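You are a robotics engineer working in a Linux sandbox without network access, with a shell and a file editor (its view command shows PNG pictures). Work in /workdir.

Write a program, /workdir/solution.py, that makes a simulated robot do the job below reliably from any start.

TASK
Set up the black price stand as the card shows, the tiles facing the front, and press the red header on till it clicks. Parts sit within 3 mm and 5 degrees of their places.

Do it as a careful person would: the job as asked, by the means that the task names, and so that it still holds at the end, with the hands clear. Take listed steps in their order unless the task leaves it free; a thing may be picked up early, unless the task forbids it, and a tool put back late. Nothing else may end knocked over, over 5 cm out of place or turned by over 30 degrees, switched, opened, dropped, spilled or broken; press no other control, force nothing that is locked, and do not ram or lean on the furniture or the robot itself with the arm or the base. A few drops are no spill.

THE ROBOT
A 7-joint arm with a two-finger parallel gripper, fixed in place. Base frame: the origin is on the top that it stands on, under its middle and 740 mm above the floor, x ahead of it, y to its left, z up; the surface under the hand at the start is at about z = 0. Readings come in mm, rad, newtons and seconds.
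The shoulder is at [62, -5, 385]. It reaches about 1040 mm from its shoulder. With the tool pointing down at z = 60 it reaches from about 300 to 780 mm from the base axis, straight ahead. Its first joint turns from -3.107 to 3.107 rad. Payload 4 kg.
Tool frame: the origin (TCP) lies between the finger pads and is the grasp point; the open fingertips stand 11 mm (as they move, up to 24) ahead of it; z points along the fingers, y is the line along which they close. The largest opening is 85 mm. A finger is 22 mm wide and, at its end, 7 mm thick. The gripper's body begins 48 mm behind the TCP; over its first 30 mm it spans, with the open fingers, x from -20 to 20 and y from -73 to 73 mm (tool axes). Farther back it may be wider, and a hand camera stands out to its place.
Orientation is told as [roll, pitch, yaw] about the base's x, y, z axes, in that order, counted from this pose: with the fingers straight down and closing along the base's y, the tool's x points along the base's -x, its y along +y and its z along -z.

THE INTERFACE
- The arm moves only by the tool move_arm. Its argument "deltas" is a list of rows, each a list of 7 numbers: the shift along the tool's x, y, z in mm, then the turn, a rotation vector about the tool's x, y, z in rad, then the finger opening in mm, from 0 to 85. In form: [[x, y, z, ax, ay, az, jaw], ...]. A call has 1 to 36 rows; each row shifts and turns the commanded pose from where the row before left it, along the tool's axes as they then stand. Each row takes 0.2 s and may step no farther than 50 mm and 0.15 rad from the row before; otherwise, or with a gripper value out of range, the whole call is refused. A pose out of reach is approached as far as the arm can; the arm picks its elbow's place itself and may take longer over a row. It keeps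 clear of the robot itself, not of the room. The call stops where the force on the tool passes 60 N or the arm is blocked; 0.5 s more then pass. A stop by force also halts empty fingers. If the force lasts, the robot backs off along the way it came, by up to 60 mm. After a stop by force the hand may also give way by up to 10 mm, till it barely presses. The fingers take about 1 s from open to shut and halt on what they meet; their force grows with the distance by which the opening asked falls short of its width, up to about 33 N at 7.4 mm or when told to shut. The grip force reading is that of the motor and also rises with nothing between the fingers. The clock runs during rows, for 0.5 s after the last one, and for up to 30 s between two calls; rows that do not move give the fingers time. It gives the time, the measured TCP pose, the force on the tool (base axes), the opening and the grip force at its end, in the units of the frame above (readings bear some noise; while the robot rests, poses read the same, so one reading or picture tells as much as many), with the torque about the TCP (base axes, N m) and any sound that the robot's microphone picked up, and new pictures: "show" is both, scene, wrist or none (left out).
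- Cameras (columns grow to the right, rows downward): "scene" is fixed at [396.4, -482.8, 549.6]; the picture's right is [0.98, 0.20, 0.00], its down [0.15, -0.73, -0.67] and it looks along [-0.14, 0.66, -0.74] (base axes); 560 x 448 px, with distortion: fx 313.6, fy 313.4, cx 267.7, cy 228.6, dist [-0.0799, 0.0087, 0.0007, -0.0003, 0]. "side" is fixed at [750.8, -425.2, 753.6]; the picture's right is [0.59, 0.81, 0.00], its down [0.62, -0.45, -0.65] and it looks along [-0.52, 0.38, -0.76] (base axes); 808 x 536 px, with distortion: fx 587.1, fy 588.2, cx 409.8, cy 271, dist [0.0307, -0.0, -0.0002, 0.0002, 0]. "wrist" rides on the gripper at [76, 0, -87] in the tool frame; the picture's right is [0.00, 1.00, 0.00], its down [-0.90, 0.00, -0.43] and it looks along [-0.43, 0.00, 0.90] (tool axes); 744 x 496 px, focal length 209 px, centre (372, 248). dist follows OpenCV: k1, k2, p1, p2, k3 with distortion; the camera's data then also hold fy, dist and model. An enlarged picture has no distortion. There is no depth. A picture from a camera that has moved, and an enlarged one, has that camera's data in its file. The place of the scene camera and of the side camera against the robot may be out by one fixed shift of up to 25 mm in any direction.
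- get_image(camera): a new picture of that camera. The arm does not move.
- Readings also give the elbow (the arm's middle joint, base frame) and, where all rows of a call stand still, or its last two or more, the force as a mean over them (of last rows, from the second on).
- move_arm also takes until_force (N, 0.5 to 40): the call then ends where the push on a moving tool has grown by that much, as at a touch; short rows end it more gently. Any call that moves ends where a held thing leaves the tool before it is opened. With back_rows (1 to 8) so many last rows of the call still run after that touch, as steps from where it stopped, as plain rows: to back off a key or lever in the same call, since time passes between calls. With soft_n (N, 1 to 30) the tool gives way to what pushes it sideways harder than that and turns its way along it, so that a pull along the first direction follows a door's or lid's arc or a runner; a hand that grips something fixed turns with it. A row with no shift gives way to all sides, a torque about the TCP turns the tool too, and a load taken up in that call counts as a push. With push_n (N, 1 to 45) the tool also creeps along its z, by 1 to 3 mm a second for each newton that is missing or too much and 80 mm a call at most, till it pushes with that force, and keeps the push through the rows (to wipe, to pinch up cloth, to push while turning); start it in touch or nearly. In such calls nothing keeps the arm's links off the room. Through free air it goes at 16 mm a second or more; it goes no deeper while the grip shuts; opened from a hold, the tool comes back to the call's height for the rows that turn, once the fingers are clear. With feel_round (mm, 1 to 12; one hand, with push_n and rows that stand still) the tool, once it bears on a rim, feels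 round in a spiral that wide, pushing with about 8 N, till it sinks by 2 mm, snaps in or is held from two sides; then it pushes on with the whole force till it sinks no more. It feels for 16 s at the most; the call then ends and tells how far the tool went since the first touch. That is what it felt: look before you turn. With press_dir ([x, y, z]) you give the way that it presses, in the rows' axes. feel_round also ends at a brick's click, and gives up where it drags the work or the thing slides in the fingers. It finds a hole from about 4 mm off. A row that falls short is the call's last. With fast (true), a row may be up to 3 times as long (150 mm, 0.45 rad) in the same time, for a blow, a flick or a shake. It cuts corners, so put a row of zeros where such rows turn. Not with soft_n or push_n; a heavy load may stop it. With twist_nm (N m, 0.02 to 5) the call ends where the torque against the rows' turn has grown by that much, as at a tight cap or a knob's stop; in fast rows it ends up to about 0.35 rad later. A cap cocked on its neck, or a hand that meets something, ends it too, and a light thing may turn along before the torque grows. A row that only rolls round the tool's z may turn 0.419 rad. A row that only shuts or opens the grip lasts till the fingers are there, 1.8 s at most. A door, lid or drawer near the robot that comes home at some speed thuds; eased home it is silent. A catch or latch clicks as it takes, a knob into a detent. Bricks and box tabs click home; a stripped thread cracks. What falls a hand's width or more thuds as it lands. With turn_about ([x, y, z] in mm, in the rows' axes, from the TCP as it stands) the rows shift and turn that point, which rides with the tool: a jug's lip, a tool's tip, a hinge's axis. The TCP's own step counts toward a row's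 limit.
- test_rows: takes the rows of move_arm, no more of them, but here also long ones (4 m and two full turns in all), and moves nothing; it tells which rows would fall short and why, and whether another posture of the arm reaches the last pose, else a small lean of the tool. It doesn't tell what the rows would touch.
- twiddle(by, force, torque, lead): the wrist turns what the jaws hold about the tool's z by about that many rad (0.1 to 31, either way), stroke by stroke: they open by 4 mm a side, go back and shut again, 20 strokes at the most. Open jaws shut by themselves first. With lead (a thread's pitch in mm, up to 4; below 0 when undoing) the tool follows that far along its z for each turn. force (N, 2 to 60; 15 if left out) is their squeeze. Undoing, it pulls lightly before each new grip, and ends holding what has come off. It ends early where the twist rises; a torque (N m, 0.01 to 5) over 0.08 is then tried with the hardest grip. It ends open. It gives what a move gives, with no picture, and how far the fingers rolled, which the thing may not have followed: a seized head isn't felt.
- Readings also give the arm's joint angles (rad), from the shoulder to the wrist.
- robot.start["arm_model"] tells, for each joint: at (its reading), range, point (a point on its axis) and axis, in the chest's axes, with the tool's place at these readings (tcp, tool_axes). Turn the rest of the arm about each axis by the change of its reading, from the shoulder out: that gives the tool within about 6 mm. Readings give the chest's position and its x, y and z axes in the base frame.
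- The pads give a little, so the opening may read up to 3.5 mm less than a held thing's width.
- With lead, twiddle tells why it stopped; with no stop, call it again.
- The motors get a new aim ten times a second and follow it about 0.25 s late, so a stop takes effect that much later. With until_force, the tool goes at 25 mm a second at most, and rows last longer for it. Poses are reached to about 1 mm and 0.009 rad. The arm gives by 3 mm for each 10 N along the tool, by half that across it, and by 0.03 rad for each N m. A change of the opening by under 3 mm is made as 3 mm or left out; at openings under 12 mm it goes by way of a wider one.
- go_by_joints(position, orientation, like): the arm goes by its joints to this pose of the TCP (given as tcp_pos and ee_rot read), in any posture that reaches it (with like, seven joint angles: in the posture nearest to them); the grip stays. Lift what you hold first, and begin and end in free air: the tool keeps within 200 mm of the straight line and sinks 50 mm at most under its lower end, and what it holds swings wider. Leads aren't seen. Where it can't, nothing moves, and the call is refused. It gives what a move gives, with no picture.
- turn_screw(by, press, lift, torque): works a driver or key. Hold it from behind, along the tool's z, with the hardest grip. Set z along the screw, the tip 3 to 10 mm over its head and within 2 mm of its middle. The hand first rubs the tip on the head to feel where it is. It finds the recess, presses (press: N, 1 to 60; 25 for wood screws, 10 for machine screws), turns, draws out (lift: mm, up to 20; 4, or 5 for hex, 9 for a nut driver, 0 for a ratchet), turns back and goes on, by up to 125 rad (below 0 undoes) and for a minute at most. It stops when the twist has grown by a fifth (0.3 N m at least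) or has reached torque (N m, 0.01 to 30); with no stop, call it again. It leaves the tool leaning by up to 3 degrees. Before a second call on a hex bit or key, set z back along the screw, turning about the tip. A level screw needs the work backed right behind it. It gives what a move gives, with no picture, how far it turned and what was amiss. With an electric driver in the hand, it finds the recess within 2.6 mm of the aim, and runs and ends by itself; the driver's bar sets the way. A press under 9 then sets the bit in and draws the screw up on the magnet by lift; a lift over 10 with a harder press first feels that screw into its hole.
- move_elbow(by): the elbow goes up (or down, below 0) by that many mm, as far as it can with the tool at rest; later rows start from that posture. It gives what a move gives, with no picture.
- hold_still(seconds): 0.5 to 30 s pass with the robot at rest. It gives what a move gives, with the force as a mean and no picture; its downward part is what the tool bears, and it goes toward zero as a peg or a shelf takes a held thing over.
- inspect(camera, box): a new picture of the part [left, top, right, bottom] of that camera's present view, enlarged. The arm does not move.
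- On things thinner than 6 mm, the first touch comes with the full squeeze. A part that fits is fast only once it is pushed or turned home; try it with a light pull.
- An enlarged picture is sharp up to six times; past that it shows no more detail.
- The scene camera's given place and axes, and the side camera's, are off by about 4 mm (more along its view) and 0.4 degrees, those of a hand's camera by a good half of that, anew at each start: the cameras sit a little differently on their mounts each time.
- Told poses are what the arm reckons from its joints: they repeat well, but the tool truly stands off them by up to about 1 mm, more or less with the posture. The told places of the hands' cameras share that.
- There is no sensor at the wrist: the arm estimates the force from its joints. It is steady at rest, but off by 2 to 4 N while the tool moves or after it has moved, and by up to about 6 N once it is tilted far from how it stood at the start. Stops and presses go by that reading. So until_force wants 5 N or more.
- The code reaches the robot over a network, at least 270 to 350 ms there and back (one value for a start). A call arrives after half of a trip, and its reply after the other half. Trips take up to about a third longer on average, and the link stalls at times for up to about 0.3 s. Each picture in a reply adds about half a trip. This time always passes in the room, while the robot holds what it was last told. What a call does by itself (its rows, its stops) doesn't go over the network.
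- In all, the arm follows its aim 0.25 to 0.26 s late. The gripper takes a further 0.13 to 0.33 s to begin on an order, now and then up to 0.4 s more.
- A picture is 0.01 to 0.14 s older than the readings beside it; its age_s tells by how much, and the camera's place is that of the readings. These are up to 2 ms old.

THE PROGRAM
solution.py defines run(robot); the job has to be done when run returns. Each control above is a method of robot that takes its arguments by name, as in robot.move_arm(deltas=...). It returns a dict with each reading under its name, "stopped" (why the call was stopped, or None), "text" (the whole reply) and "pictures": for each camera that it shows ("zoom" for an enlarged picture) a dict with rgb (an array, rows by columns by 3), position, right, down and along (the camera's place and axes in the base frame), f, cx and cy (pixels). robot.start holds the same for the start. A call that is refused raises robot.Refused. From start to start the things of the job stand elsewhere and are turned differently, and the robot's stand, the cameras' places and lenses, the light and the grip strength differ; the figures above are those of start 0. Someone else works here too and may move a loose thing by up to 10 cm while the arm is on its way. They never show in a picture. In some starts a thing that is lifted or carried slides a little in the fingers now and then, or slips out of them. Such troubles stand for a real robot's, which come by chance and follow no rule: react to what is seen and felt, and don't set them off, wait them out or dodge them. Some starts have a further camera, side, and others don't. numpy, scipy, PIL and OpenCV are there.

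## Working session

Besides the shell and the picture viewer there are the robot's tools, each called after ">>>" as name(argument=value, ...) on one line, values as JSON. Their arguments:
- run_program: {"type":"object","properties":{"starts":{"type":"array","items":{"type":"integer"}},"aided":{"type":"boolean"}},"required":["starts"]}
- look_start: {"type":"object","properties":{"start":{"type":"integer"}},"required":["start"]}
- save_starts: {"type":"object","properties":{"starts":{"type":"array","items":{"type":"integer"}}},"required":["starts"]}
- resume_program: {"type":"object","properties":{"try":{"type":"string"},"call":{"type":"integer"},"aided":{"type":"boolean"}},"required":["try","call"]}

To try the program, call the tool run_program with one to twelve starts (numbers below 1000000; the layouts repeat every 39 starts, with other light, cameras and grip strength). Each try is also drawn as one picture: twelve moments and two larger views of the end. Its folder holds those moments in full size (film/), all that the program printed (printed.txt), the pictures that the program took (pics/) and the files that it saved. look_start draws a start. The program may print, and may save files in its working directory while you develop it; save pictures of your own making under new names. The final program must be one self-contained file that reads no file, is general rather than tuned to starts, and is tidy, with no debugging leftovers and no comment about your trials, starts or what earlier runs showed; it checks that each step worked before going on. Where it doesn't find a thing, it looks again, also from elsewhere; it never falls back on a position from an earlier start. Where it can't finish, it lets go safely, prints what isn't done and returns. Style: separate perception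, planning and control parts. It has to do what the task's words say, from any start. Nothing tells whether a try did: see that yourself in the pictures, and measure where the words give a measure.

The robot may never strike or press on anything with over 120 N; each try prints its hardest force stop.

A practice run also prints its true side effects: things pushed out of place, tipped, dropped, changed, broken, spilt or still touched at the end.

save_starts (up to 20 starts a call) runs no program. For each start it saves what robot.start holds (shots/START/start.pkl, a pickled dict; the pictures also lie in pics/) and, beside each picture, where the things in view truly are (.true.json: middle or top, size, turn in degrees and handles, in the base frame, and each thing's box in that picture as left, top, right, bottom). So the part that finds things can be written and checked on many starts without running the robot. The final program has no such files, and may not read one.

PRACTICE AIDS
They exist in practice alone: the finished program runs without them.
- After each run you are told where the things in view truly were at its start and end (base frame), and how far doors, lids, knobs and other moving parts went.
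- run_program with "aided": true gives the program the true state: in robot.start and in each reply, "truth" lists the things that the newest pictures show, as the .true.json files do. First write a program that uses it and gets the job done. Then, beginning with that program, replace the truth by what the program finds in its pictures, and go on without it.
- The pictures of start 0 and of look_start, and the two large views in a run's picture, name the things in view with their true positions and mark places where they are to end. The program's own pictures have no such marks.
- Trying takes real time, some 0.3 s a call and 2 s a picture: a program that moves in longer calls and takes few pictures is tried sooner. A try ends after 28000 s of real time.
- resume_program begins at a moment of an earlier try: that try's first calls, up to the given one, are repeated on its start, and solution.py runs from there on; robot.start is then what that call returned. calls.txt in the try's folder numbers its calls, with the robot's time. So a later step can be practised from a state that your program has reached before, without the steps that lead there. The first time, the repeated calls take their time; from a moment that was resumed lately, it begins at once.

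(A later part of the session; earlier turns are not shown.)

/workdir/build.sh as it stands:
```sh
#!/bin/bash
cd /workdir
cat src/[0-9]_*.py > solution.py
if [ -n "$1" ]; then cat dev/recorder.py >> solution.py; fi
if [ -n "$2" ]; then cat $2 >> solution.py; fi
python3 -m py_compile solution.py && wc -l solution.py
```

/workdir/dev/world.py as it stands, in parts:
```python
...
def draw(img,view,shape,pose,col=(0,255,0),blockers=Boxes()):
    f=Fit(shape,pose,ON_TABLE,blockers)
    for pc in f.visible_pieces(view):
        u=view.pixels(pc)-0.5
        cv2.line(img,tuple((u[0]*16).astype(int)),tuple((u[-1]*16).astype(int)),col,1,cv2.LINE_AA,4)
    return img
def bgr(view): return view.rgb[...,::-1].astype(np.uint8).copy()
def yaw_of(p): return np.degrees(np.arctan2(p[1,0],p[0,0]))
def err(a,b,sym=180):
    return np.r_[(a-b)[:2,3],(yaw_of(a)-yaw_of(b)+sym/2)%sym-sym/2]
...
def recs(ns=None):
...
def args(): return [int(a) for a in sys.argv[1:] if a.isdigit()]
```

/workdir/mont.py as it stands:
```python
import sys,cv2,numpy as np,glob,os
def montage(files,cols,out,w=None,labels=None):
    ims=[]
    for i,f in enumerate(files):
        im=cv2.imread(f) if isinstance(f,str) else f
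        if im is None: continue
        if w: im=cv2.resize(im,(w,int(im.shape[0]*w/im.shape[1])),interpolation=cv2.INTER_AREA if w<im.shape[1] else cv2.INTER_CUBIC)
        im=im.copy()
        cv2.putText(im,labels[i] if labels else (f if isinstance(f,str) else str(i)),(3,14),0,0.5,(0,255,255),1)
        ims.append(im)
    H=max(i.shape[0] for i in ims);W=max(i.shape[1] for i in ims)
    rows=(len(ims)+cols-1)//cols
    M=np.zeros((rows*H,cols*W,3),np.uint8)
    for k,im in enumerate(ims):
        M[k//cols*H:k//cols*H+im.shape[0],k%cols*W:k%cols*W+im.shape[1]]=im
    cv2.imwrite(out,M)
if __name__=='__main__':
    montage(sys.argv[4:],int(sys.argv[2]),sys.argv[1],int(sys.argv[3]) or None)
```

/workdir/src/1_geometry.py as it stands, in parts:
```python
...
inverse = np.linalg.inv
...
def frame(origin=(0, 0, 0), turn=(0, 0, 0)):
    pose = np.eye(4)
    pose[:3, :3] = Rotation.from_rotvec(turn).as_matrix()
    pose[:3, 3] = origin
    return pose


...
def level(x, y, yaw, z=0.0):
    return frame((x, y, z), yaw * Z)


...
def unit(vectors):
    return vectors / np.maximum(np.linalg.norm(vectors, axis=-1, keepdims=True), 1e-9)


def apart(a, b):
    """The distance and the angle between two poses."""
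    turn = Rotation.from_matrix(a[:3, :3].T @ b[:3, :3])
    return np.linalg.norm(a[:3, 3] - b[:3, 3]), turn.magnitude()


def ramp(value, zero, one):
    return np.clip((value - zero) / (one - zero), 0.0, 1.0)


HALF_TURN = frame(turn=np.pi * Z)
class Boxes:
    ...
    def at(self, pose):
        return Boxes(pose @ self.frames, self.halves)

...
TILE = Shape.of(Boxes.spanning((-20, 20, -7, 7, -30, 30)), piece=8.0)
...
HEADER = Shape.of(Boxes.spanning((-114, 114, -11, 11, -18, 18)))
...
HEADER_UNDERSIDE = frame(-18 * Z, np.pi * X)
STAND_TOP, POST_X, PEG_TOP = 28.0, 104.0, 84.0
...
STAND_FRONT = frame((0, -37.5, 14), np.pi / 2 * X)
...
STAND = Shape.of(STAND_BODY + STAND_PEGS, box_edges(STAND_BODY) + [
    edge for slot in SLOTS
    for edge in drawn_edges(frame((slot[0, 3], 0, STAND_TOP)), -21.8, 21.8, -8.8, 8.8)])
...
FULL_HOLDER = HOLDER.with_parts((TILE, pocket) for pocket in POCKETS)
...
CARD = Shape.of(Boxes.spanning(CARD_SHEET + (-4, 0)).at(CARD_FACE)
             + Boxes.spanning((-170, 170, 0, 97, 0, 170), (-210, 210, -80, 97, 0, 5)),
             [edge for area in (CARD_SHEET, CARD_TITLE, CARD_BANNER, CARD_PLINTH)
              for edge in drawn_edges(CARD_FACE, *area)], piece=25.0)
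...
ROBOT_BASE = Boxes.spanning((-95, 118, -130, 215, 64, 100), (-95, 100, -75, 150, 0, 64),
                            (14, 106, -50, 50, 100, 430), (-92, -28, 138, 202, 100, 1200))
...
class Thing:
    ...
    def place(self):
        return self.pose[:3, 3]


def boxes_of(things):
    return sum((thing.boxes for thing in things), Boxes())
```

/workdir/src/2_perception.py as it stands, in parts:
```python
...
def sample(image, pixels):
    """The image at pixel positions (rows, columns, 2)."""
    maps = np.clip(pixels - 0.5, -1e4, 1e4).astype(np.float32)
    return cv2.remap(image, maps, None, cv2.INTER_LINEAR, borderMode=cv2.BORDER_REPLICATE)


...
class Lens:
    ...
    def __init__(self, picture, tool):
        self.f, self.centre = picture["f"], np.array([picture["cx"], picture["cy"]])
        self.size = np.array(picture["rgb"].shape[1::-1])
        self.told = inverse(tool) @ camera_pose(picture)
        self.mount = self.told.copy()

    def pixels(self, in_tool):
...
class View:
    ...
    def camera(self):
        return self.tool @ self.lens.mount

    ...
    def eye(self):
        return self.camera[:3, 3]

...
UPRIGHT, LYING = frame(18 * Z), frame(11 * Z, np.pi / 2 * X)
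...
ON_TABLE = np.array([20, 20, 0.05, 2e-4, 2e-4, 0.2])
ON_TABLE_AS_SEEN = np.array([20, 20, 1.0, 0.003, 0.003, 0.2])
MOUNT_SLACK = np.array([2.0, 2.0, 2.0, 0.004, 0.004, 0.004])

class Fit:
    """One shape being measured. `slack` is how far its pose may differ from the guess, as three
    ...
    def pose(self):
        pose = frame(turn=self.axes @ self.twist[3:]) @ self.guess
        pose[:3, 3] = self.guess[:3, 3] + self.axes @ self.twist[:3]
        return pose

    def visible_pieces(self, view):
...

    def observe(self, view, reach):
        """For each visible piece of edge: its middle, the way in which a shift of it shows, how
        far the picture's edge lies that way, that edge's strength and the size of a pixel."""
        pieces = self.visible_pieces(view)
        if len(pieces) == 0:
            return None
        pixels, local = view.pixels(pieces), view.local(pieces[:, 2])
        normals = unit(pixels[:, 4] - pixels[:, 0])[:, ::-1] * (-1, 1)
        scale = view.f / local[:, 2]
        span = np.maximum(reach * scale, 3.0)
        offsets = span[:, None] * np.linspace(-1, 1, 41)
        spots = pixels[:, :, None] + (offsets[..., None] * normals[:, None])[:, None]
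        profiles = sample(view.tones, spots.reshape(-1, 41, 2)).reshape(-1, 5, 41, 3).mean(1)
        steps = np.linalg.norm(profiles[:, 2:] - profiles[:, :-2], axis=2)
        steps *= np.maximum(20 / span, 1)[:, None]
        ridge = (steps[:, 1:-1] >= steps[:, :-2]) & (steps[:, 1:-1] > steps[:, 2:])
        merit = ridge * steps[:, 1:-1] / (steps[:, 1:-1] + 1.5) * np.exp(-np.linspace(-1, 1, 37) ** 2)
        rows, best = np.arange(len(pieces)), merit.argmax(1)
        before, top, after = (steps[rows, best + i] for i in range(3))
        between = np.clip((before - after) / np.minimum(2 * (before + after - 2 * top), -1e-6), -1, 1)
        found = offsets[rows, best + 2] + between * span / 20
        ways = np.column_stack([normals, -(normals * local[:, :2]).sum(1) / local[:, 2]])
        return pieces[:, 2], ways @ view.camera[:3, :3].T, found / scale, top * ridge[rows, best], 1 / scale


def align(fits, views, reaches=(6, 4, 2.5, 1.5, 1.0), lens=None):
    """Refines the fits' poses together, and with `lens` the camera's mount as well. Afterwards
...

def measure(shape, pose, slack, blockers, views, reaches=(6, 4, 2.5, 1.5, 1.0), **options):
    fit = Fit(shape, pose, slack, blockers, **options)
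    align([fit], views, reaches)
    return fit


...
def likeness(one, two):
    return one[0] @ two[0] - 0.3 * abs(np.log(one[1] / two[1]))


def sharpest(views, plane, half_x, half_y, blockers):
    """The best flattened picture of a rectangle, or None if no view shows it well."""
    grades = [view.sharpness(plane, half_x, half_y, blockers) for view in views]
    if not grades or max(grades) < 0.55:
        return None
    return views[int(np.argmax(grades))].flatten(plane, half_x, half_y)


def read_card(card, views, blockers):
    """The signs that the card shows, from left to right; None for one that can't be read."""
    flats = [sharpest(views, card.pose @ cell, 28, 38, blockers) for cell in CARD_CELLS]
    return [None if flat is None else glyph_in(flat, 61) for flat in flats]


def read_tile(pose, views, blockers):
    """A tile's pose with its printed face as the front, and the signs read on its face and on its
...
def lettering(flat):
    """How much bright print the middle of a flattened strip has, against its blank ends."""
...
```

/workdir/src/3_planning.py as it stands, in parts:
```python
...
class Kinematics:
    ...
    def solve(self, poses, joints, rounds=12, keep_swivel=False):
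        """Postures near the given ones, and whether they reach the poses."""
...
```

```bash
cd /workdir/dev; cat > t8.py <<'EOF'
from world import *
rng=np.random.default_rng(0)
for n,lens,V,W,st in recs(args()):
    t=time.time()
    main={k:W[k] for k in ('stand','A','B','header')}
    shape={'stand':STAND,'A':FULL_HOLDER,'B':FULL_HOLDER,'header':HEADER}
    def blockers(k): return sum((shape[j].solids.at(W[j].pose) for j in main if j!=k),ROBOT_BASE+W['card'].boxes)
    out=f'{n:2d}'; fits={}
    for k in main:
        views=V.get(k+'-1',[])+V.get(k+'1',[])
        guess=frame(np.r_[rng.normal(0,3,2),0])@W[k].pose; guess[:3,:3]=frame(turn=Z*rng.normal(0,.02))[:3,:3]@guess[:3,:3]
        f=measure(shape[k],guess,ON_TABLE,blockers(k),views,(10,7,4,2.5,1.5))
        out+=f' {k[:2]} {f.match:.2f}'
        fits[k]=Fit(shape[k],f.pose,ON_TABLE,blockers(k))
    close=[v for k in V if k not in('over','card-1') for v in V[k]]
    align(list(fits.values()),close,(4,3,2,1.5,1,1),lens)
    d=inverse(lens.told)@lens.mount
    out+=f' | cal {d[:3,3]} {np.degrees(Rotation.from_matrix(d[:3,:3]).as_rotvec())} |'
    for k,f in fits.items(): out+=' %.2f (%.1f %.1f %.1f)'%(f.match,*err(f.pose,W[k].pose))
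    print(out,'%.0fs'%(time.time()-t),flush=True)
EOF
python3 t8.py
```

```text
 0 st 0.55 A 0.62 B 0.69 he 0.76 | cal [ 1.81 -1.71  0.73] [-0.1   0.03 -0.07] | 0.95 (0.1 0.2 0.0) 0.99 (-0.4 -0.5 -0.2) 0.99 (-0.9 0.7 -0.3) 0.99 (0.1 -0.1 -0.2) 2s
 1 st 0.64 A 0.98 B 0.97 he 0.81 | cal [-0.15 -0.27  0.48] [0.02 0.08 0.03] | 0.95 (0.2 -0.3 -0.2) 0.99 (-0.0 -0.0 -0.1) 0.99 (0.2 0.0 0.3) 0.94 (0.4 -0.0 0.0) 2s
 2 st 0.92 A 0.87 B 0.76 he 0.95 | cal [-0.65 -0.33  2.41] [-0.24  0.   -0.09] | 0.96 (0.5 0.4 0.5) 0.99 (0.5 0.8 0.1) 0.98 (0.6 0.7 0.3) 0.97 (0.2 1.0 0.1) 2s
 3 st 0.89 A 0.84 B 0.85 he 0.92 | cal [-0.27  0.09  1.79] [-0.09 -0.02  0.09] | 0.95 (0.2 0.1 0.0) 0.98 (0.4 0.1 0.4) 0.99 (0.4 -0.2 -0.3) 0.97 (0.4 -0.4 0.0) 2s
 4 st 0.58 A 0.67 B 0.63 he 0.63 | cal [ 0.67 -0.52  4.77] [-0.09 -0.02  0.05] | 0.96 (0.6 0.5 -0.2) 0.99 (0.6 0.6 -0.4) 1.00 (0.6 -0.0 0.5) 0.97 (0.5 0.7 0.1) 2s
 5 st 0.84 A 0.94 B 0.27 he 0.56 | cal [-2.05  1.83  3.1 ] [-0.02 -0.14 -0.41] | 0.92 (1.1 -0.4 0.8) 1.00 (0.3 0.3 0.4) 0.48 (3.6 5.4 0.5) 0.95 (-0.9 1.3 0.7) 2s
 6 st 0.67 A 0.96 B 0.65 he 0.99 | cal [0.89 0.49 1.53] [ 0.   -0.02  0.  ] | 0.95 (1.2 0.9 -0.5) 0.99 (0.6 1.1 -0.1) 0.99 (0.4 0.6 0.1) 0.93 (1.6 0.8 -0.4) 2s
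 7 st 0.46 A 0.74 B 0.87 he 0.50 | cal [-0.41  1.93 -1.31] [-0.03 -0.07  0.01] | 0.95 (-1.6 0.3 -0.3) 0.98 (-1.1 -1.0 -0.5) 0.99 (-1.1 0.2 0.4) 1.00 (-1.5 -0.0 -0.2) 3s
 8 st 0.91 A 0.91 B 0.97 he 0.97 | cal [-0.54  1.12  0.23] [0.31 0.18 0.05] | 0.95 (-0.8 0.1 0.4) 0.99 (-0.9 0.3 0.1) 0.99 (-1.2 -0.4 -0.2) 0.98 (-0.8 0.1 -0.2) 4s
 9 st 0.78 A 0.63 B 0.59 he 0.75 | cal [-1.29  1.62 -1.02] [ 0.09 -0.35  0.03] | 0.95 (-0.5 -0.4 0.1) 1.00 (-0.2 0.1 0.2) 0.99 (-1.6 0.2 0.0) 1.00 (-0.6 -0.0 0.5) 4s
10 st 0.48 A 0.74 B 0.69 he 0.75 | cal [ 1.97 -2.62  0.49] [-0.16  0.18  0.24] | 0.93 (-0.5 0.2 -0.2) 1.00 (0.1 0.5 0.0) 0.99 (-0.9 -0.3 0.4) 0.91 (0.0 -0.1 0.2) 2s
11 st 0.48 A 0.64 B 0.66 he 0.51 | cal [ 0.13  0.58 -3.5 ] [-0.05  0.14 -0.12] | 0.96 (-0.0 0.2 -0.3) 0.98 (0.9 0.3 -0.3) 0.97 (0.6 -0.5 -0.1) 0.98 (0.7 -0.5 -0.4) 3s
12 st 0.81 A 0.83 B 0.63 he 0.63 | cal [-1.66  1.17  2.39] [-0.09  0.14  0.17] | 0.94 (0.5 0.5 0.5) 1.00 (0.1 0.0 0.4) 0.96 (0.0 -0.3 0.4) 0.99 (-0.1 -0.3 0.5) 3s
13 st 0.47 A 0.37 B 0.64 he 0.61 | cal [ 0.25  1.04 -0.47] [-0.25 -0.21 -0.04] | 0.69 (0.3 -0.9 -0.9) 0.47 (-11.4 1.5 -0.6) 0.66 (2.0 -1.1 -0.4) 0.87 (1.7 -1.7 -0.4) 4s
14 st 0.88 A 0.85 B 0.99 he 0.57 | cal [ 0.42 -0.86  0.38] [-0.11 -0.18  0.1 ] | 0.97 (0.8 0.1 0.1) 0.99 (0.8 0.3 0.3) 0.99 (1.0 -0.0 0.3) 0.99 (0.7 -0.3 -0.3) 3s
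15 st 0.90 A 0.99 B 0.99 he 0.54 | cal [-0.35  0.21 -0.22] [ 0.09 -0.02 -0.23] | 0.96 (0.0 -0.4 0.1) 0.99 (0.9 -0.3 -0.4) 1.00 (0.7 -0.7 -0.1) 0.97 (0.5 -0.6 -0.4) 2s
16 st 0.94 A 0.98 B 0.98 he 0.63 | cal [-0.41  1.42  1.06] [0.26 0.08 0.22] | 0.97 (-0.5 -0.5 0.0) 0.99 (0.5 -1.0 -0.3) 0.99 (0.2 -0.4 0.2) 1.00 (-0.0 -0.4 -0.4) 2s
17 st 0.66 A 0.53 B 0.65 he 0.59 | cal [1.66 3.36 5.96] [ 0.07 -0.24  0.09] | 0.96 (0.1 -1.1 -0.1) 0.99 (0.9 -1.8 -0.3) 0.99 (0.0 -1.1 0.1) 0.99 (0.5 -1.4 0.3) 1s
18 st 0.66 A 0.81 B 0.72 he 0.77 | cal [-0.42 -1.3  -3.23] [-0.12 -0.1  -0.2 ] | 0.95 (0.1 -0.6 -0.3) 0.99 (0.1 -1.1 0.1) 0.98 (0.4 -0.4 0.0) 0.95 (-0.1 -1.0 -0.4) 1s
19 st 0.82 A 0.62 B 0.82 he 0.40 | cal [ 1.82  1.38 -0.47] [-0.14 -0.09  0.1 ] | 0.94 (0.5 -0.9 -0.1) 0.99 (0.3 -0.8 0.0) 0.99 (0.0 -0.7 0.0) 0.55 (0.2 -6.7 -3.3) 1s
20 st 0.81 A 0.72 B 0.53 he 0.83 | cal [-0.37  0.11 -2.52] [ 0.11 -0.15 -0.3 ] | 0.95 (-0.2 -0.1 -0.1) 0.98 (-0.4 -0.5 0.3) 0.99 (-0.9 -0.6 -0.2) 0.92 (-0.0 -0.0 0.4) 2s
21 st 0.31 A 0.76 B 0.50 he 0.91 | cal [-0.59  0.16 -2.57] [ 0.23 -0.16  0.02] | 0.83 (1.3 0.4 -0.1) 0.99 (-0.1 0.4 0.1) 0.79 (-0.8 0.9 -0.2) 0.98 (-0.1 0.3 0.3) 2s
22 st 0.94 A 0.79 B 0.92 he 0.99 | cal [1.15 0.82 0.64] [ 0.1  -0.11 -0.18] | 0.96 (-1.3 -0.1 -0.0) 1.00 (-1.0 0.7 0.3) 1.00 (-1.6 0.0 0.2) 0.96 (-0.8 0.5 0.1) 2s
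23 st 0.79 A 0.74 B 0.66 he 0.72 | cal [ 0.18 -1.41  0.33] [ 0.03  0.22 -0.17] | 0.93 (0.4 -0.5 -0.5) 1.00 (0.3 0.2 0.2) 0.99 (-0.1 -0.1 0.3) 0.97 (0.6 -0.7 0.4) 2s
24 st 0.53 A 0.66 B 0.43 he 0.37 | cal [-1.59  0.82 -5.73] [ 0.16  0.11 -0.19] | 0.95 (0.0 0.7 0.3) 0.99 (0.3 0.9 -0.1) 0.99 (0.6 -0.1 0.5) 0.99 (0.1 0.1 -0.4) 2s
25 st 0.86 A 0.45 B 0.81 he 0.95 | cal [3.62 0.55 0.08] [ 0.07 -0.21 -0.2 ] | 0.98 (0.1 -0.8 -0.3) 0.46 (-11.6 0.2 0.2) 0.99 (1.3 -0.5 -0.1) 1.00 (-0.3 -1.3 -0.2) 2s
26 st 0.63 A 0.56 B 0.49 he 0.60 | cal [-0.6   0.35 -7.6 ] [ 0.2  -0.06  0.02] | 0.82 (0.8 0.3 0.1) 0.97 (-0.0 -0.2 0.0) 0.54 (-6.3 4.6 -0.3) 0.93 (-0.3 -0.5 -0.0) 1s
27 st 0.72 A 0.69 B 0.79 he 0.48 | cal [-1.09 -0.31 -2.29] [-0.14 -0.12  0.08] | 0.95 (-0.9 -0.7 -0.3) 0.98 (-0.1 -0.2 0.5) 0.97 (0.1 -0.7 0.2) 0.92 (0.2 0.0 0.2) 1s
28 st 0.64 A 0.40 B 0.83 he 0.62 | cal [-0.35  1.86 -0.1 ] [ 0.04  0.08 -0.05] | 0.93 (1.1 1.7 0.2) 0.56 (-7.5 -2.3 -0.1) 0.99 (-0.1 1.1 -0.1) 0.97 (0.6 1.1 0.1) 2s
30 st 0.81 A 0.68 B 0.62 he 0.70 | cal [ 2.11  0.56 -1.54] [ 0.14  0.02 -0.16] | 0.93 (-0.3 -1.3 -0.1) 0.98 (-0.0 -0.9 0.0) 0.99 (0.2 -0.8 -0.1) 0.99 (-0.5 -1.1 -0.1) 2s
31 st 0.53 A 0.58 B 0.55 he 0.46 | cal [-0.76  0.25 -8.31] [ 0.05  0.15 -0.02] | 0.95 (0.1 0.1 -0.3) 0.99 (0.2 0.9 0.2) 0.99 (-0.1 0.5 -0.3) 0.96 (0.4 -0.1 -0.1) 1s
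32 st 0.91 A 0.94 B 0.81 he 0.63 | cal [-0.76  0.49  1.84] [-0.01  0.12 -0.42] | 0.96 (0.1 0.0 0.5) 0.99 (-0.7 0.4 0.2) 0.98 (-0.8 -0.8 -0.2) 0.97 (-0.0 0.4 0.2) 1s
33 st 0.81 A 0.81 B 0.48 he 0.65 | cal [-0.03  1.16  3.51] [-0.33  0.13  0.08] | 0.92 (0.5 0.5 -0.1) 0.99 (1.1 0.7 -0.4) 0.80 (1.5 0.5 0.3) 0.97 (0.4 0.1 -0.3) 1s
34 st 0.80 A 0.73 B 0.71 he 0.57 | cal [ 1.81  1.03 -1.55] [-0.01  0.06  0.04] | 0.96 (-0.0 -0.8 0.4) 0.99 (0.9 -1.2 -0.2) 0.98 (0.3 -0.7 -0.2) 1.00 (-0.0 -0.3 -0.3) 1s
35 st 0.53 A 0.51 B 0.58 he 0.57 | cal [ 0.94  1.44 -4.33] [-0.37  0.09 -0.11] | 0.87 (2.5 1.0 -0.5) 0.69 (3.4 -0.4 -0.2) 0.90 (-1.7 -2.4 0.3) 0.67 (2.5 -1.0 0.5) 2s
37 st 0.57 A 0.75 B 0.72 he 0.68 | cal [ 0.28 -1.54  3.25] [ 0.14 -0.19 -0.19] | 0.98 (0.2 -0.4 -0.3) 0.99 (0.7 -0.1 -0.3) 0.99 (-0.0 -0.3 0.2) 1.00 (0.3 0.3 0.3) 2s
```

```bash
cd /workdir && python3 - <<'EOF'
p='/workdir/src/2_perception.py'
s=open(p).read()
old=s[s.index("    def observe(self"):s.index("def measure(")]
new='''    def expected(self, ridges, slopes, span, reach):
        """Where on its profile each piece's edge lies if the shape is moved to meet most ridges."""
        radius = np.linalg.norm(self.shape.pieces[:, 2], axis=1).mean()
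        tries = TRIES * np.minimum(1.5 * self.slack, 0.8 * reach / np.repeat([1, radius], 3))
        spots = 18 + np.round(slopes @ tries.T * (20 / span)[:, None]).astype(int)
        bumps = np.pad(cv2.GaussianBlur(ridges, (9, 1), 1.8), ((0, 0), (0, 1)))
        votes = np.take_along_axis(bumps, np.clip(spots, -1, 37), axis=1).sum(0)
        return spots[:, np.argmax(votes * (1 - 0.02 * (TRIES ** 2).sum(1)))]

    def observe(self, view, reach):
        """For each visible piece of edge: how a twist of the shape and of the camera would shift
        it, how far off the picture's edge lies, that edge's strength and the size of a pixel."""
        pieces = self.visible_pieces(view)
        if len(pieces) == 0:
            return None
        middles, pixels, local = pieces[:, 2], view.pixels(pieces), view.local(pieces[:, 2])
        normals = unit(pixels[:, 4] - pixels[:, 0])[:, ::-1] * (-1, 1)
        ways = np.column_stack([normals, -(normals * local[:, :2]).sum(1) / local[:, 2]])
        by_camera = -np.hstack([ways, np.cross(local, ways)])
        ways = ways @ view.camera[:3, :3].T
        by_shape = np.hstack([ways @ self.axes, np.cross(middles - self.pose[:3, 3], ways) @ self.axes])

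        pixel = local[:, 2] / view.f
        span = np.maximum(reach, 3 * pixel)
        offsets = (span / pixel)[:, None] * np.linspace(-1, 1, 41)
        spots = pixels[:, :, None] + (offsets[..., None] * normals[:, None])[:, None]
        profiles = sample(view.tones, spots.reshape(-1, 41, 2)).reshape(-1, 5, 41, 3).mean(1)
        steps = np.linalg.norm(profiles[:, 2:] - profiles[:, :-2], axis=2) * np.maximum(20 * pixel / span, 1)[:, None]
        before, here, after = steps[:, :-2], steps[:, 1:-1], steps[:, 2:]
        ridges = here * ((here >= before) & (here > after))
        merits = ridges / (ridges + 1.5)
        centres, width = (self.expected(merits, by_shape, span, reach), 6) if reach > 3 else (np.array([18]), 18)
        best = np.arange(len(pieces)), (merits * np.exp(-((np.arange(37) - centres[:, None]) / width) ** 2)).argmax(1)
        between = (before - after)[best] / np.minimum(2 * (before + after - 2 * here)[best], -1e-6)
        return by_shape, by_camera, (best[1] - 18 + np.clip(between, -1, 1)) * span / 20, ridges[best], pixel


def align(fits, views, reaches=(6, 3, 1.5, 1), lens=None):
    """Refines the fits' poses together, and with `lens` the camera's mount as well. Afterwards
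    a fit's `match` is the share of its visible edges that the pictures bear out."""
    slack = np.concatenate([fit.slack for fit in fits] + [MOUNT_SLACK if lens else np.full(6, 1e-9)])
    mount_twist, mount = np.zeros(6), lens.mount.copy() if lens else None
    for reach in reaches:
        blocks = []
        for (k, fit), view in itertools.product(enumerate(fits), views):
            observed = fit.observe(view, reach)
            if observed is not None:
                by_shape, by_camera, *edges = observed
                slopes = np.zeros((len(by_shape), len(slack)))
                slopes[:, 6 * k:6 * k + 6], slopes[:, -6:] = by_shape, by_camera
                blocks.append((slopes, *edges, np.full(len(slopes), k)))
        if not blocks:
            return
        slopes, found, strength, pixel, owner = (np.concatenate(column) for column in zip(*blocks))
        twist = np.concatenate([fit.twist for fit in fits] + [mount_twist])
        noise, step = np.hypot(0.5 * pixel, 0.3), np.zeros(len(slack))
        for width in (2.0, 0.5, 0.25, 0.15, 0.15):
            miss = (found - slopes @ step) / np.maximum(width * reach, noise)
            weights = ramp(strength, 0.15, 1.0) / (1 + miss ** 2) / noise ** 2
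            normal = slopes.T @ (weights[:, None] * slopes) + np.diag(slack ** -2.0)
            step = np.linalg.solve(normal, slopes.T @ (weights * found) - twist / slack ** 2)
        borne_out = (strength > 0.3) & (np.abs(found - slopes @ step) < np.maximum(0.8, 0.8 * pixel))
        for k, fit in enumerate(fits):
            fit.twist = fit.twist + step[6 * k:6 * k + 6]
            fit.seen = int((owner == k).sum())
            fit.match = borne_out[owner == k].sum() / max(fit.seen, 8)
        if lens:
            mount_twist = mount_twist + step[-6:]
            lens.mount = mount @ frame(mount_twist[:3], mount_twist[3:])


'''
s=s.replace(old,new)
s=s.replace("views, reaches=(6, 4, 2.5, 1.5, 1.0), **options)","views, reaches=(6, 3, 1.5, 1), **options)")
s=s.replace("MOUNT_SLACK = np.array([2.0, 2.0, 2.0, 0.004, 0.004, 0.004])","MOUNT_SLACK = np.array([2.0, 2.0, 4.0, 0.004, 0.004, 0.004])\nTRIES = np.vstack([np.zeros(6), np.random.default_rng(0).uniform(-1, 1, (4000, 6))])")
open(p,'w').write(s)
EOF
./build.sh; cd dev; sed -i 's/(10,7,4,2.5,1.5)/(14,6,3)/; s/(4,3,2,1.5,1,1)/(8,5,3,1.5,1)/; s/rng.normal(0,3,2)/rng.normal(0,4,2)/' t8.py; python3 t8.py | cut -d'|' -f1,3 | sed 's/ \(st\|he\|A\|B\) / /g'
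```

```text
1055 solution.py
 0 0.47 0.48 0.54 0.65 | 0.95 (0.1 0.2 -0.0) 0.99 (-0.4 -0.5 -0.2) 0.99 (-0.9 0.7 -0.3) 0.99 (0.0 -0.1 -0.2) 3s
 1 0.60 0.91 0.93 0.82 | 0.95 (0.1 -0.3 -0.2) 0.99 (-0.0 -0.0 -0.1) 0.99 (0.2 0.0 0.3) 0.95 (0.4 -0.0 0.0) 2s
 2 0.86 0.79 0.60 0.94 | 0.96 (0.5 0.4 0.4) 0.99 (0.5 0.8 0.1) 0.98 (0.6 0.7 0.3) 0.96 (0.2 1.0 0.1) 1s
 3 0.87 0.82 0.77 0.87 | 0.94 (0.2 0.1 0.0) 0.98 (0.4 0.1 0.4) 0.99 (0.4 -0.2 -0.3) 0.97 (0.4 -0.5 0.0) 1s
 4 0.40 0.63 0.52 0.49 | 0.96 (0.6 0.5 -0.2) 0.99 (0.6 0.6 -0.4) 1.00 (0.5 -0.0 0.5) 0.97 (0.5 0.7 0.2) 1s
 5 0.79 0.89 0.41 0.54 | 0.95 (0.1 0.6 0.3) 1.00 (-0.8 0.8 -0.1) 1.00 (-0.3 -0.9 -0.4) 1.00 (-0.2 1.0 0.2) 1s
 6 0.63 0.91 0.50 0.99 | 0.95 (1.2 0.9 -0.4) 0.99 (0.6 1.1 -0.1) 0.99 (0.4 0.6 0.1) 0.92 (1.6 0.8 -0.5) 2s
 7 0.36 0.57 0.78 0.35 | 0.94 (-1.6 0.3 -0.3) 0.98 (-1.1 -1.0 -0.6) 0.99 (-1.0 0.2 0.3) 1.00 (-1.5 -0.0 -0.2) 2s
 8 0.87 0.87 0.92 0.96 | 0.96 (-0.8 0.1 0.4) 0.99 (-0.9 0.3 0.0) 0.99 (-1.2 -0.4 -0.2) 0.98 (-0.8 0.1 -0.2) 2s
 9 0.70 0.48 0.41 0.75 | 0.95 (-0.5 -0.4 0.1) 1.00 (-0.2 0.1 0.2) 0.99 (-1.6 0.2 0.0) 1.00 (-0.6 -0.0 0.5) 2s
10 0.56 0.70 0.43 0.69 | 0.93 (-0.5 0.2 -0.2) 0.99 (0.1 0.5 0.0) 0.99 (-0.9 -0.3 0.4) 0.89 (0.0 -0.1 0.2) 4s
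11 0.43 0.47 0.54 0.60 | 0.95 (0.0 0.2 -0.3) 0.97 (0.9 0.3 -0.3) 0.98 (0.6 -0.5 -0.1) 0.98 (0.7 -0.5 -0.4) 3s
12 0.64 0.77 0.45 0.63 | 0.95 (0.2 0.5 0.5) 0.99 (0.0 0.0 0.4) 0.96 (-0.0 -0.3 0.4) 0.98 (-0.1 -0.2 0.5) 3s
13 0.32 0.52 0.41 0.49 | 0.95 (-0.1 -0.9 0.2) 1.00 (0.4 -0.4 -0.5) 0.99 (-0.4 -1.0 -0.3) 1.00 (0.4 -0.4 -0.4) 1s
14 0.85 0.80 0.92 0.58 | 0.97 (0.8 0.1 0.1) 0.99 (0.8 0.3 0.3) 0.99 (1.0 -0.0 0.3) 0.99 (0.6 -0.4 -0.3) 1s
15 0.85 0.94 0.95 0.49 | 0.96 (0.0 -0.4 0.1) 0.99 (0.9 -0.3 -0.4) 1.00 (0.7 -0.7 -0.1) 0.96 (0.5 -0.6 -0.4) 1s
16 0.93 0.92 0.94 0.62 | 0.97 (-0.5 -0.5 0.0) 0.99 (0.5 -1.0 -0.3) 1.00 (0.2 -0.4 0.2) 1.00 (-0.1 -0.4 -0.4) 1s
17 0.67 0.43 0.58 0.51 | 0.96 (0.1 -1.1 -0.1) 0.99 (0.9 -1.8 -0.3) 0.99 (0.0 -1.1 0.1) 0.96 (0.5 -1.4 0.4) 1s
18 0.57 0.67 0.60 0.75 | 0.94 (0.2 -0.6 -0.3) 0.99 (0.1 -1.0 0.1) 0.98 (0.4 -0.4 0.0) 0.93 (-0.1 -1.0 -0.4) 1s
19 0.72 0.35 0.72 0.48 | 0.95 (0.5 -0.8 -0.1) 0.99 (0.3 -0.8 0.0) 0.99 (-0.0 -0.7 0.0) 0.99 (0.3 -1.3 0.1) 1s
20 0.69 0.69 0.36 0.80 | 0.96 (-0.2 -0.1 -0.1) 0.98 (-0.4 -0.5 0.3) 0.99 (-0.9 -0.6 -0.3) 0.93 (0.0 -0.0 0.3) 1s
21 0.24 0.65 0.42 0.89 | 0.93 (0.3 0.8 -0.1) 0.99 (0.8 0.4 0.1) 0.98 (0.1 0.7 -0.2) 0.99 (0.6 0.4 0.3) 1s
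22 0.91 0.72 0.91 0.99 | 0.95 (-1.3 -0.1 -0.0) 1.00 (-1.0 0.7 0.3) 1.00 (-1.6 0.1 0.2) 0.98 (-0.8 0.4 0.1) 1s
23 0.72 0.59 0.66 0.68 | 0.94 (0.4 -0.5 -0.5) 1.00 (0.3 0.2 0.2) 0.99 (-0.1 -0.1 0.3) 0.97 (0.6 -0.7 0.4) 1s
24 0.39 0.53 0.30 0.44 | 0.95 (0.0 0.6 0.3) 0.99 (0.3 0.9 -0.1) 0.99 (0.6 -0.1 0.5) 1.00 (0.1 0.1 -0.4) 1s
25 0.75 0.39 0.76 0.92 | 0.98 (0.1 -0.8 -0.3) 0.47 (-19.4 1.6 0.2) 0.99 (1.3 -0.5 -0.0) 1.00 (-0.3 -1.3 -0.2) 1s
26 0.40 0.39 0.44 0.52 | 0.96 (-0.7 -0.3 0.1) 0.98 (-0.0 -0.2 0.1) 0.99 (-0.7 -0.2 -0.1) 0.98 (-0.2 -0.4 -0.0) 1s
27 0.62 0.52 0.68 0.38 | 0.94 (-0.9 -0.8 -0.3) 0.97 (-0.1 -0.2 0.5) 0.97 (0.1 -0.7 0.2) 0.92 (0.3 0.0 0.2) 1s
28 0.65 0.65 0.76 0.54 | 0.93 (1.1 1.8 0.1) 0.99 (1.2 2.2 -0.1) 0.99 (-0.1 1.0 -0.1) 0.94 (0.7 1.1 0.1) 1s
30 0.82 0.58 0.55 0.65 | 0.94 (-0.3 -1.3 -0.1) 0.98 (-0.0 -0.9 0.0) 0.99 (0.2 -0.8 -0.1) 0.98 (-0.5 -1.1 -0.1) 1s
31 0.39 0.47 0.46 0.34 | 0.94 (0.1 0.1 -0.3) 0.99 (0.2 0.9 0.2) 0.99 (-0.1 0.6 -0.3) 0.97 (0.4 -0.1 -0.1) 1s
32 0.87 0.87 0.63 0.63 | 0.95 (0.1 0.0 0.5) 0.99 (-0.6 0.3 0.2) 0.98 (-0.8 -0.8 -0.2) 0.98 (-0.0 0.4 0.1) 1s
33 0.75 0.74 0.42 0.57 | 0.88 (0.6 0.4 -0.0) 0.99 (0.6 0.4 -0.3) 1.00 (0.6 0.3 0.3) 0.98 (0.2 0.1 -0.2) 1s
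34 0.76 0.63 0.62 0.48 | 0.95 (-0.0 -0.8 0.4) 0.99 (0.9 -1.2 -0.2) 0.98 (0.3 -0.7 -0.3) 1.00 (-0.0 -0.2 -0.3) 1s
35 0.50 0.44 0.51 0.50 | 0.96 (0.5 -0.3 -0.4) 0.99 (0.7 -0.2 -0.2) 0.99 (0.6 -0.8 0.3) 1.00 (0.2 -0.8 0.5) 1s
37 0.36 0.55 0.73 0.53 | 0.98 (0.2 -0.3 -0.3) 0.99 (0.7 -0.1 -0.3) 1.00 (0.0 -0.3 0.1) 1.00 (0.3 0.4 0.3) 1s
```

```bash
cd /workdir && python3 - <<'EOF'
p='/workdir/src/2_perception.py'
s=open(p).read()
s=s.replace('''        self.mount = self.told.copy()
''','''        self.correct(np.zeros(6))

    def correct(self, twist):
        self.twist, self.mount = twist, self.told @ frame(twist[:3], twist[3:])
''')
s=s.replace("    mount_twist, mount = np.zeros(6), lens.mount.copy() if lens else None\n","")
s=s.replace("[fit.twist for fit in fits] + [mount_twist])","[fit.twist for fit in fits] + [lens.twist if lens else np.zeros(6)])")
s=s.replace('''            mount_twist = mount_twist + step[-6:]
            lens.mount = mount @ frame(mount_twist[:3], mount_twist[3:])
''','''            lens.correct(lens.twist + step[-6:])
''')
open(p,'w').write(s)
EOF
./build.sh; cd dev; cat >> world.py <<'EOF'
def calibrated(ns=None):
    for n,lens,V,W,st in recs(ns):
        shape={'stand':STAND,'A':FULL_HOLDER,'B':FULL_HOLDER,'header':HEADER}
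        def blockers(k): return sum((shape[j].solids.at(W[j].pose) for j in shape if j!=k),ROBOT_BASE+W['card'].boxes)
        fits={k:Fit(shape[k],W[k].pose,ON_TABLE,blockers(k)) for k in shape}
        close=[v for k in V if k not in('over','card-1') for v in V[k]]
        align(list(fits.values()),close,(8,5,3,1.5,1),lens)
        for k,f in fits.items():
            for t in W.values():
                if t.carrier is W[k]: t.pose=f.pose@inverse(W[k].pose)@t.pose
            W[k].pose=f.pose
        yield n,lens,V,W,st
EOF
cat > t9.py <<'EOF'
from world import *
from mont import montage
ims=[]
for n,lens,V,W,st in calibrated(args()):
    def others(t): return ROBOT_BASE+boxes_of(o for o in W.values() if o is not t)
    out=f'{n:2d}'
    card=W['card']; f=measure(CARD,card.pose,ON_TABLE,others(card),V['over']+V['card-1'],(10,5,3)); card.pose=f.pose
    signs=read_card(card,V['over']+V['card-1'],others(card)); out+=f' card {f.match:.2f} '
    marks=[]
    for side in (np.eye(4),HALF_TURN):
        fl=sharpest(V.get('stand-1',[])+V.get('stand1',[]),W['stand'].pose@side@STAND_FRONT,80,8,others(W['stand']))
        marks.append('-' if fl is None else '%.2f'%lettering(fl))
    out+='front '+'/'.join(marks)
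    if any(s is None for s in signs): print(out,'CARD',[s is not None for s in signs]); continue
    row=[]
    want={'AED':0,'2a':1,'2b':1,'6':2}
    good,bad=[],[]
    for k,t in W.items():
        if t.shape is not TILE: continue
        h=t.carrier.name; views=V.get(h+'-1',[])+V.get(h+'1',[])
        r=read_tile(t.pose,views,others(t))
        if r is None: out+=f' {k}:None'; continue
        if apart(r[0],t.pose)[1]>1: out+=f' {k}:FLIP'
        if len(r[1])<2: out+=f' {k}:{len(r[1])}'
        for j in (0,1,2):
            (good if want.get(k)==j else bad).append([likeness(g,signs[j]) for g in r[1]]*(2 if len(r[1])==1 else 1))
    print(out,'good',np.min(good,0),'bad',np.max(bad,0),flush=True)
EOF
python3 t9.py
```

```text
1056 solution.py
 0 card 0.37 front 0.92/0.00 good [0.96 0.95] bad [0.6  0.61]
 1 card 0.57 front 1.31/-0.00 6:1 4:1 good [0.96 0.96] bad [0.6  0.62]
 2 card 0.51 front -/0.00 good [0.97 0.97] bad [0.61 0.63]
 3 card 0.52 front 1.13/-0.00 6:1 9b:1 4:1 2b:1 good [0.96 0.95] bad [0.6  0.62]
 4 card 0.61 front 0.86/-0.00 6:1 4:1 good [0.96 0.97] bad [0.61 0.6 ]
 5 card 0.60 front -/-0.00 2a:1 3:1 9a:1 AED:1 good [0.96 0.96] bad [0.6  0.63]
 6 card 0.58 front -/0.00 good [0.97 0.95] bad [0.6  0.63]
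 7 card 0.66 front 1.28/- good [0.94 0.97] bad [0.61 0.62]
 8 card 0.56 front 0.87/-0.00 good [0.95 0.95] bad [0.62 0.62]
 9 card 0.59 front 0.86/-0.00 2a:1 9a:1 good [0.92 0.97] bad [0.62 0.63]
10 card 0.44 front 0.67/-0.00 good [0.96 0.96] bad [0.61 0.6 ]
11 card 0.61 front 0.81/0.00 6:1 4:1 good [0.97 0.96] bad [0.59 0.59]
12 card 0.56 front 1.11/0.00 good [0.95 0.94] bad [0.6  0.59]
13 card 0.60 front 1.31/0.00 good [0.97 0.96] bad [0.61 0.62]
14 card 0.47 front 0.70/0.00 good [0.96 0.96] bad [0.62 0.62]
15 card 0.51 front 1.13/-0.01 2a:1 9a:1 good [0.95 0.95] bad [0.62 0.62]
16 card 0.42 front 1.13/-0.00 6:1 9b:1 4:1 2b:1 good [0.95 0.95] bad [0.63 0.63]
17 card 0.61 front 1.36/-0.00 6:1 9b:1 4:1 2b:1 good [0.95 0.95] bad [0.61 0.62]
18 card 0.64 front 1.11/0.00 2a:1 3:1 9a:1 AED:1 good [0.96 0.96] bad [0.59 0.59]
19 card 0.54 front 1.24/0.00 6:1 4:1 good [0.95 0.95] bad [0.6  0.62]
20 card 0.64 front 0.84/-0.00 good [0.95 0.95] bad [0.6  0.63]
21 card 0.53 front 1.29/- good [0.96 0.95] bad [0.6  0.61]
22 card 0.62 front 1.18/0.00 6:1 4:1 good [0.95 0.97] bad [0.61 0.6 ]
23 card 0.61 front 1.36/0.00 good [0.97 0.94] bad [0.62 0.62]
24 card 0.61 front -/0.00 good [0.94 0.95] bad [0.62 0.63]
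25 card 0.51 front 0.64/-0.00 6:1 4:1 good [0.94 0.94] bad [0.6  0.61]
26 card 0.62 front -/0.00 6:1 9b:1 4:1 2b:1 good [0.96 0.95] bad [0.6  0.59]
27 card 0.54 front -/-0.00 6:1 4:1 good [0.91 0.96] bad [0.58 0.59]
28 card 0.51 front 0.74/0.00 good [0.97 0.95] bad [0.61 0.61]
30 card 0.62 front 0.66/- good [0.95 0.95] bad [0.61 0.61]
31 card 0.64 front 1.19/- good [0.97 0.97] bad [0.61 0.61]
32 card 0.58 front 0.80/0.00 2a:1 9a:1 good [0.88 0.97] bad [0.61 0.61]
33 card 0.41 front 1.36/0.00 good [0.95 0.94] bad [0.62 0.63]
34 card 0.62 front 1.12/-0.00 good [0.97 0.96] bad [0.62 0.61]
35 card 0.57 front -/0.00 2a:1 3:1 9a:1 good [0.91 0.95] bad [0.62 0.62]
37 card 0.48 front 0.79/0.00 good [0.98 0.97] bad [0.61 0.62]
```

```bash
cd /workdir/dev; cat > t10.py <<'EOF'
from world import *
from mont import montage
ims=[]
for n,lens,V,W,st in calibrated(args()):
    def others(t): return ROBOT_BASE+boxes_of(o for o in W.values() if o is not t)
    h=W['header']; views=V.get('header-1',[])+V.get('header1',[]); out=f'{n:2d} z{h.place[2]:.0f}'
    for side in (h.pose,h.pose@frame(turn=np.pi*X)):
        holes=[sharpest(views, side @ HEADER_UNDERSIDE @ frame(x * X), 9, 9, others(h)) for x in (-POST_X, POST_X)]
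        reds=[None if flat is None else cv2.GaussianBlur(flat[..., 0], (0, 0), 3) for flat in holes]
        out+=' | '+' '.join('  - ' if r is None else '%.2f'%(1 - r[24:48, 24:48].min() / np.median(r)) for r in reds)
        if h.place[2]<15: ims+=[np.zeros((72,72,3),np.uint8) if f is None else f[...,::-1].astype(np.uint8) for f in holes]
    lv=level(*h.place[:2],np.radians(yaw_of(h.pose)))
    out+='  '+' '.join('%.2f'%measure(HEADER,lv@r,ON_TABLE,others(h),views,(12,6,3,1.5,1)).match for r in (UPRIGHT,LYING))
    print(out)
    if n==1:
        v=V['card-1'][0]; f=measure(CARD,W['card'].pose,ON_TABLE,others(W['card']),V['over']+V['card-1'],(10,5,3,1.5))
        a=draw(bgr(v),v,CARD,f.pose); v=V['over'][1]; b=draw(bgr(v),v,CARD,f.pose); cv2.imwrite('../tmp/b.png',np.hstack([a,b]))
montage(ims,16,'../tmp/a.png',72,['']*99)
a=cv2.imread('../tmp/a.png');b=cv2.imread('../tmp/b.png');cv2.imwrite('../tmp/a.png',np.vstack([np.pad(a,((0,0),(0,b.shape[1]-a.shape[1]),(0,0))),b]))
EOF
python3 t10.py | paste - -
```

```text
 0 z18 |   -    -  | 0.01 0.02  1.00 0.86	 1 z18 |   -    -  | 0.00 0.02  0.98 0.69
 2 z11 | 0.43 0.56 | 0.03 0.07  0.42 1.00	 3 z18 |   -    -  | 0.01 0.01  1.00 0.79
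 4 z18 |   -    -  | 0.00 0.02  0.99 0.67	 5 z18 |   -    -  | 0.02 0.00  1.00 0.68
 6 z18 |   -    -  | 0.00 0.01  1.00 0.61	 7 z18 |   -    -  | 0.00 0.00  1.00 0.59
 8 z18 |   -    -  | 0.01 0.01  1.00 0.62	 9 z11 | 0.56 0.50 | 0.02 0.06  0.45 1.00
10 z18 |   -    -  | 0.01 0.01  0.98 0.60	11 z18 |   -    -  | 0.01 0.01  1.00 0.64
12 z11 | 0.76 0.59 | 0.05 0.06  0.49 0.95	13 z11 | 0.81 0.64 | 0.07 0.07  0.43 1.00
14 z18 |   -    -  | 0.00 0.01  0.99 0.72	15 z18 |   -    -  | 0.01 0.01  1.00 0.62
16 z11 | 0.82 0.81 | 0.07 0.06  0.46 1.00	17 z18 |   -    -  | 0.01 0.02  1.00 0.72
18 z18 |   -    -  | 0.00 0.00  1.00 0.68	19 z11 | 0.90 0.74 | 0.06 0.06  0.40 0.99
20 z18 |   -    -  | 0.01 0.01  1.00 0.72	21 z11 | 0.73 0.65 |   -    -   0.35 1.00
22 z18 |   -    -  | 0.01 0.01  0.87 0.72	23 z18 |   -    -  | 0.01 0.00  0.99 0.68
24 z18 |   -    -  | 0.00 0.01  0.99 0.61	25 z18 |   -    -  | 0.00 0.03  1.00 0.67
26 z18 |   -    -  | 0.02 0.02  1.00 0.75	27 z18 |   -    -  | 0.01 0.02  1.00 0.75
28 z18 |   -    -  | 0.01 0.01  1.00 0.71	30 z11 | 0.84 0.69 | 0.05 0.08  0.32 1.00
31 z11 | 0.84 0.75 | 0.07 0.08  0.39 0.99	32 z18 |   -    -  | 0.01 0.01  1.00 0.70
33 z11 |   -    -  | 0.05 0.06  0.69 1.00	34 z11 | 0.68 0.72 | 0.09 0.08  0.45 1.00
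35 z18 |   -    -  | 0.01 0.01  1.00 0.63	37 z18 |   -    -  | 0.01 0.02  1.00 0.60
```

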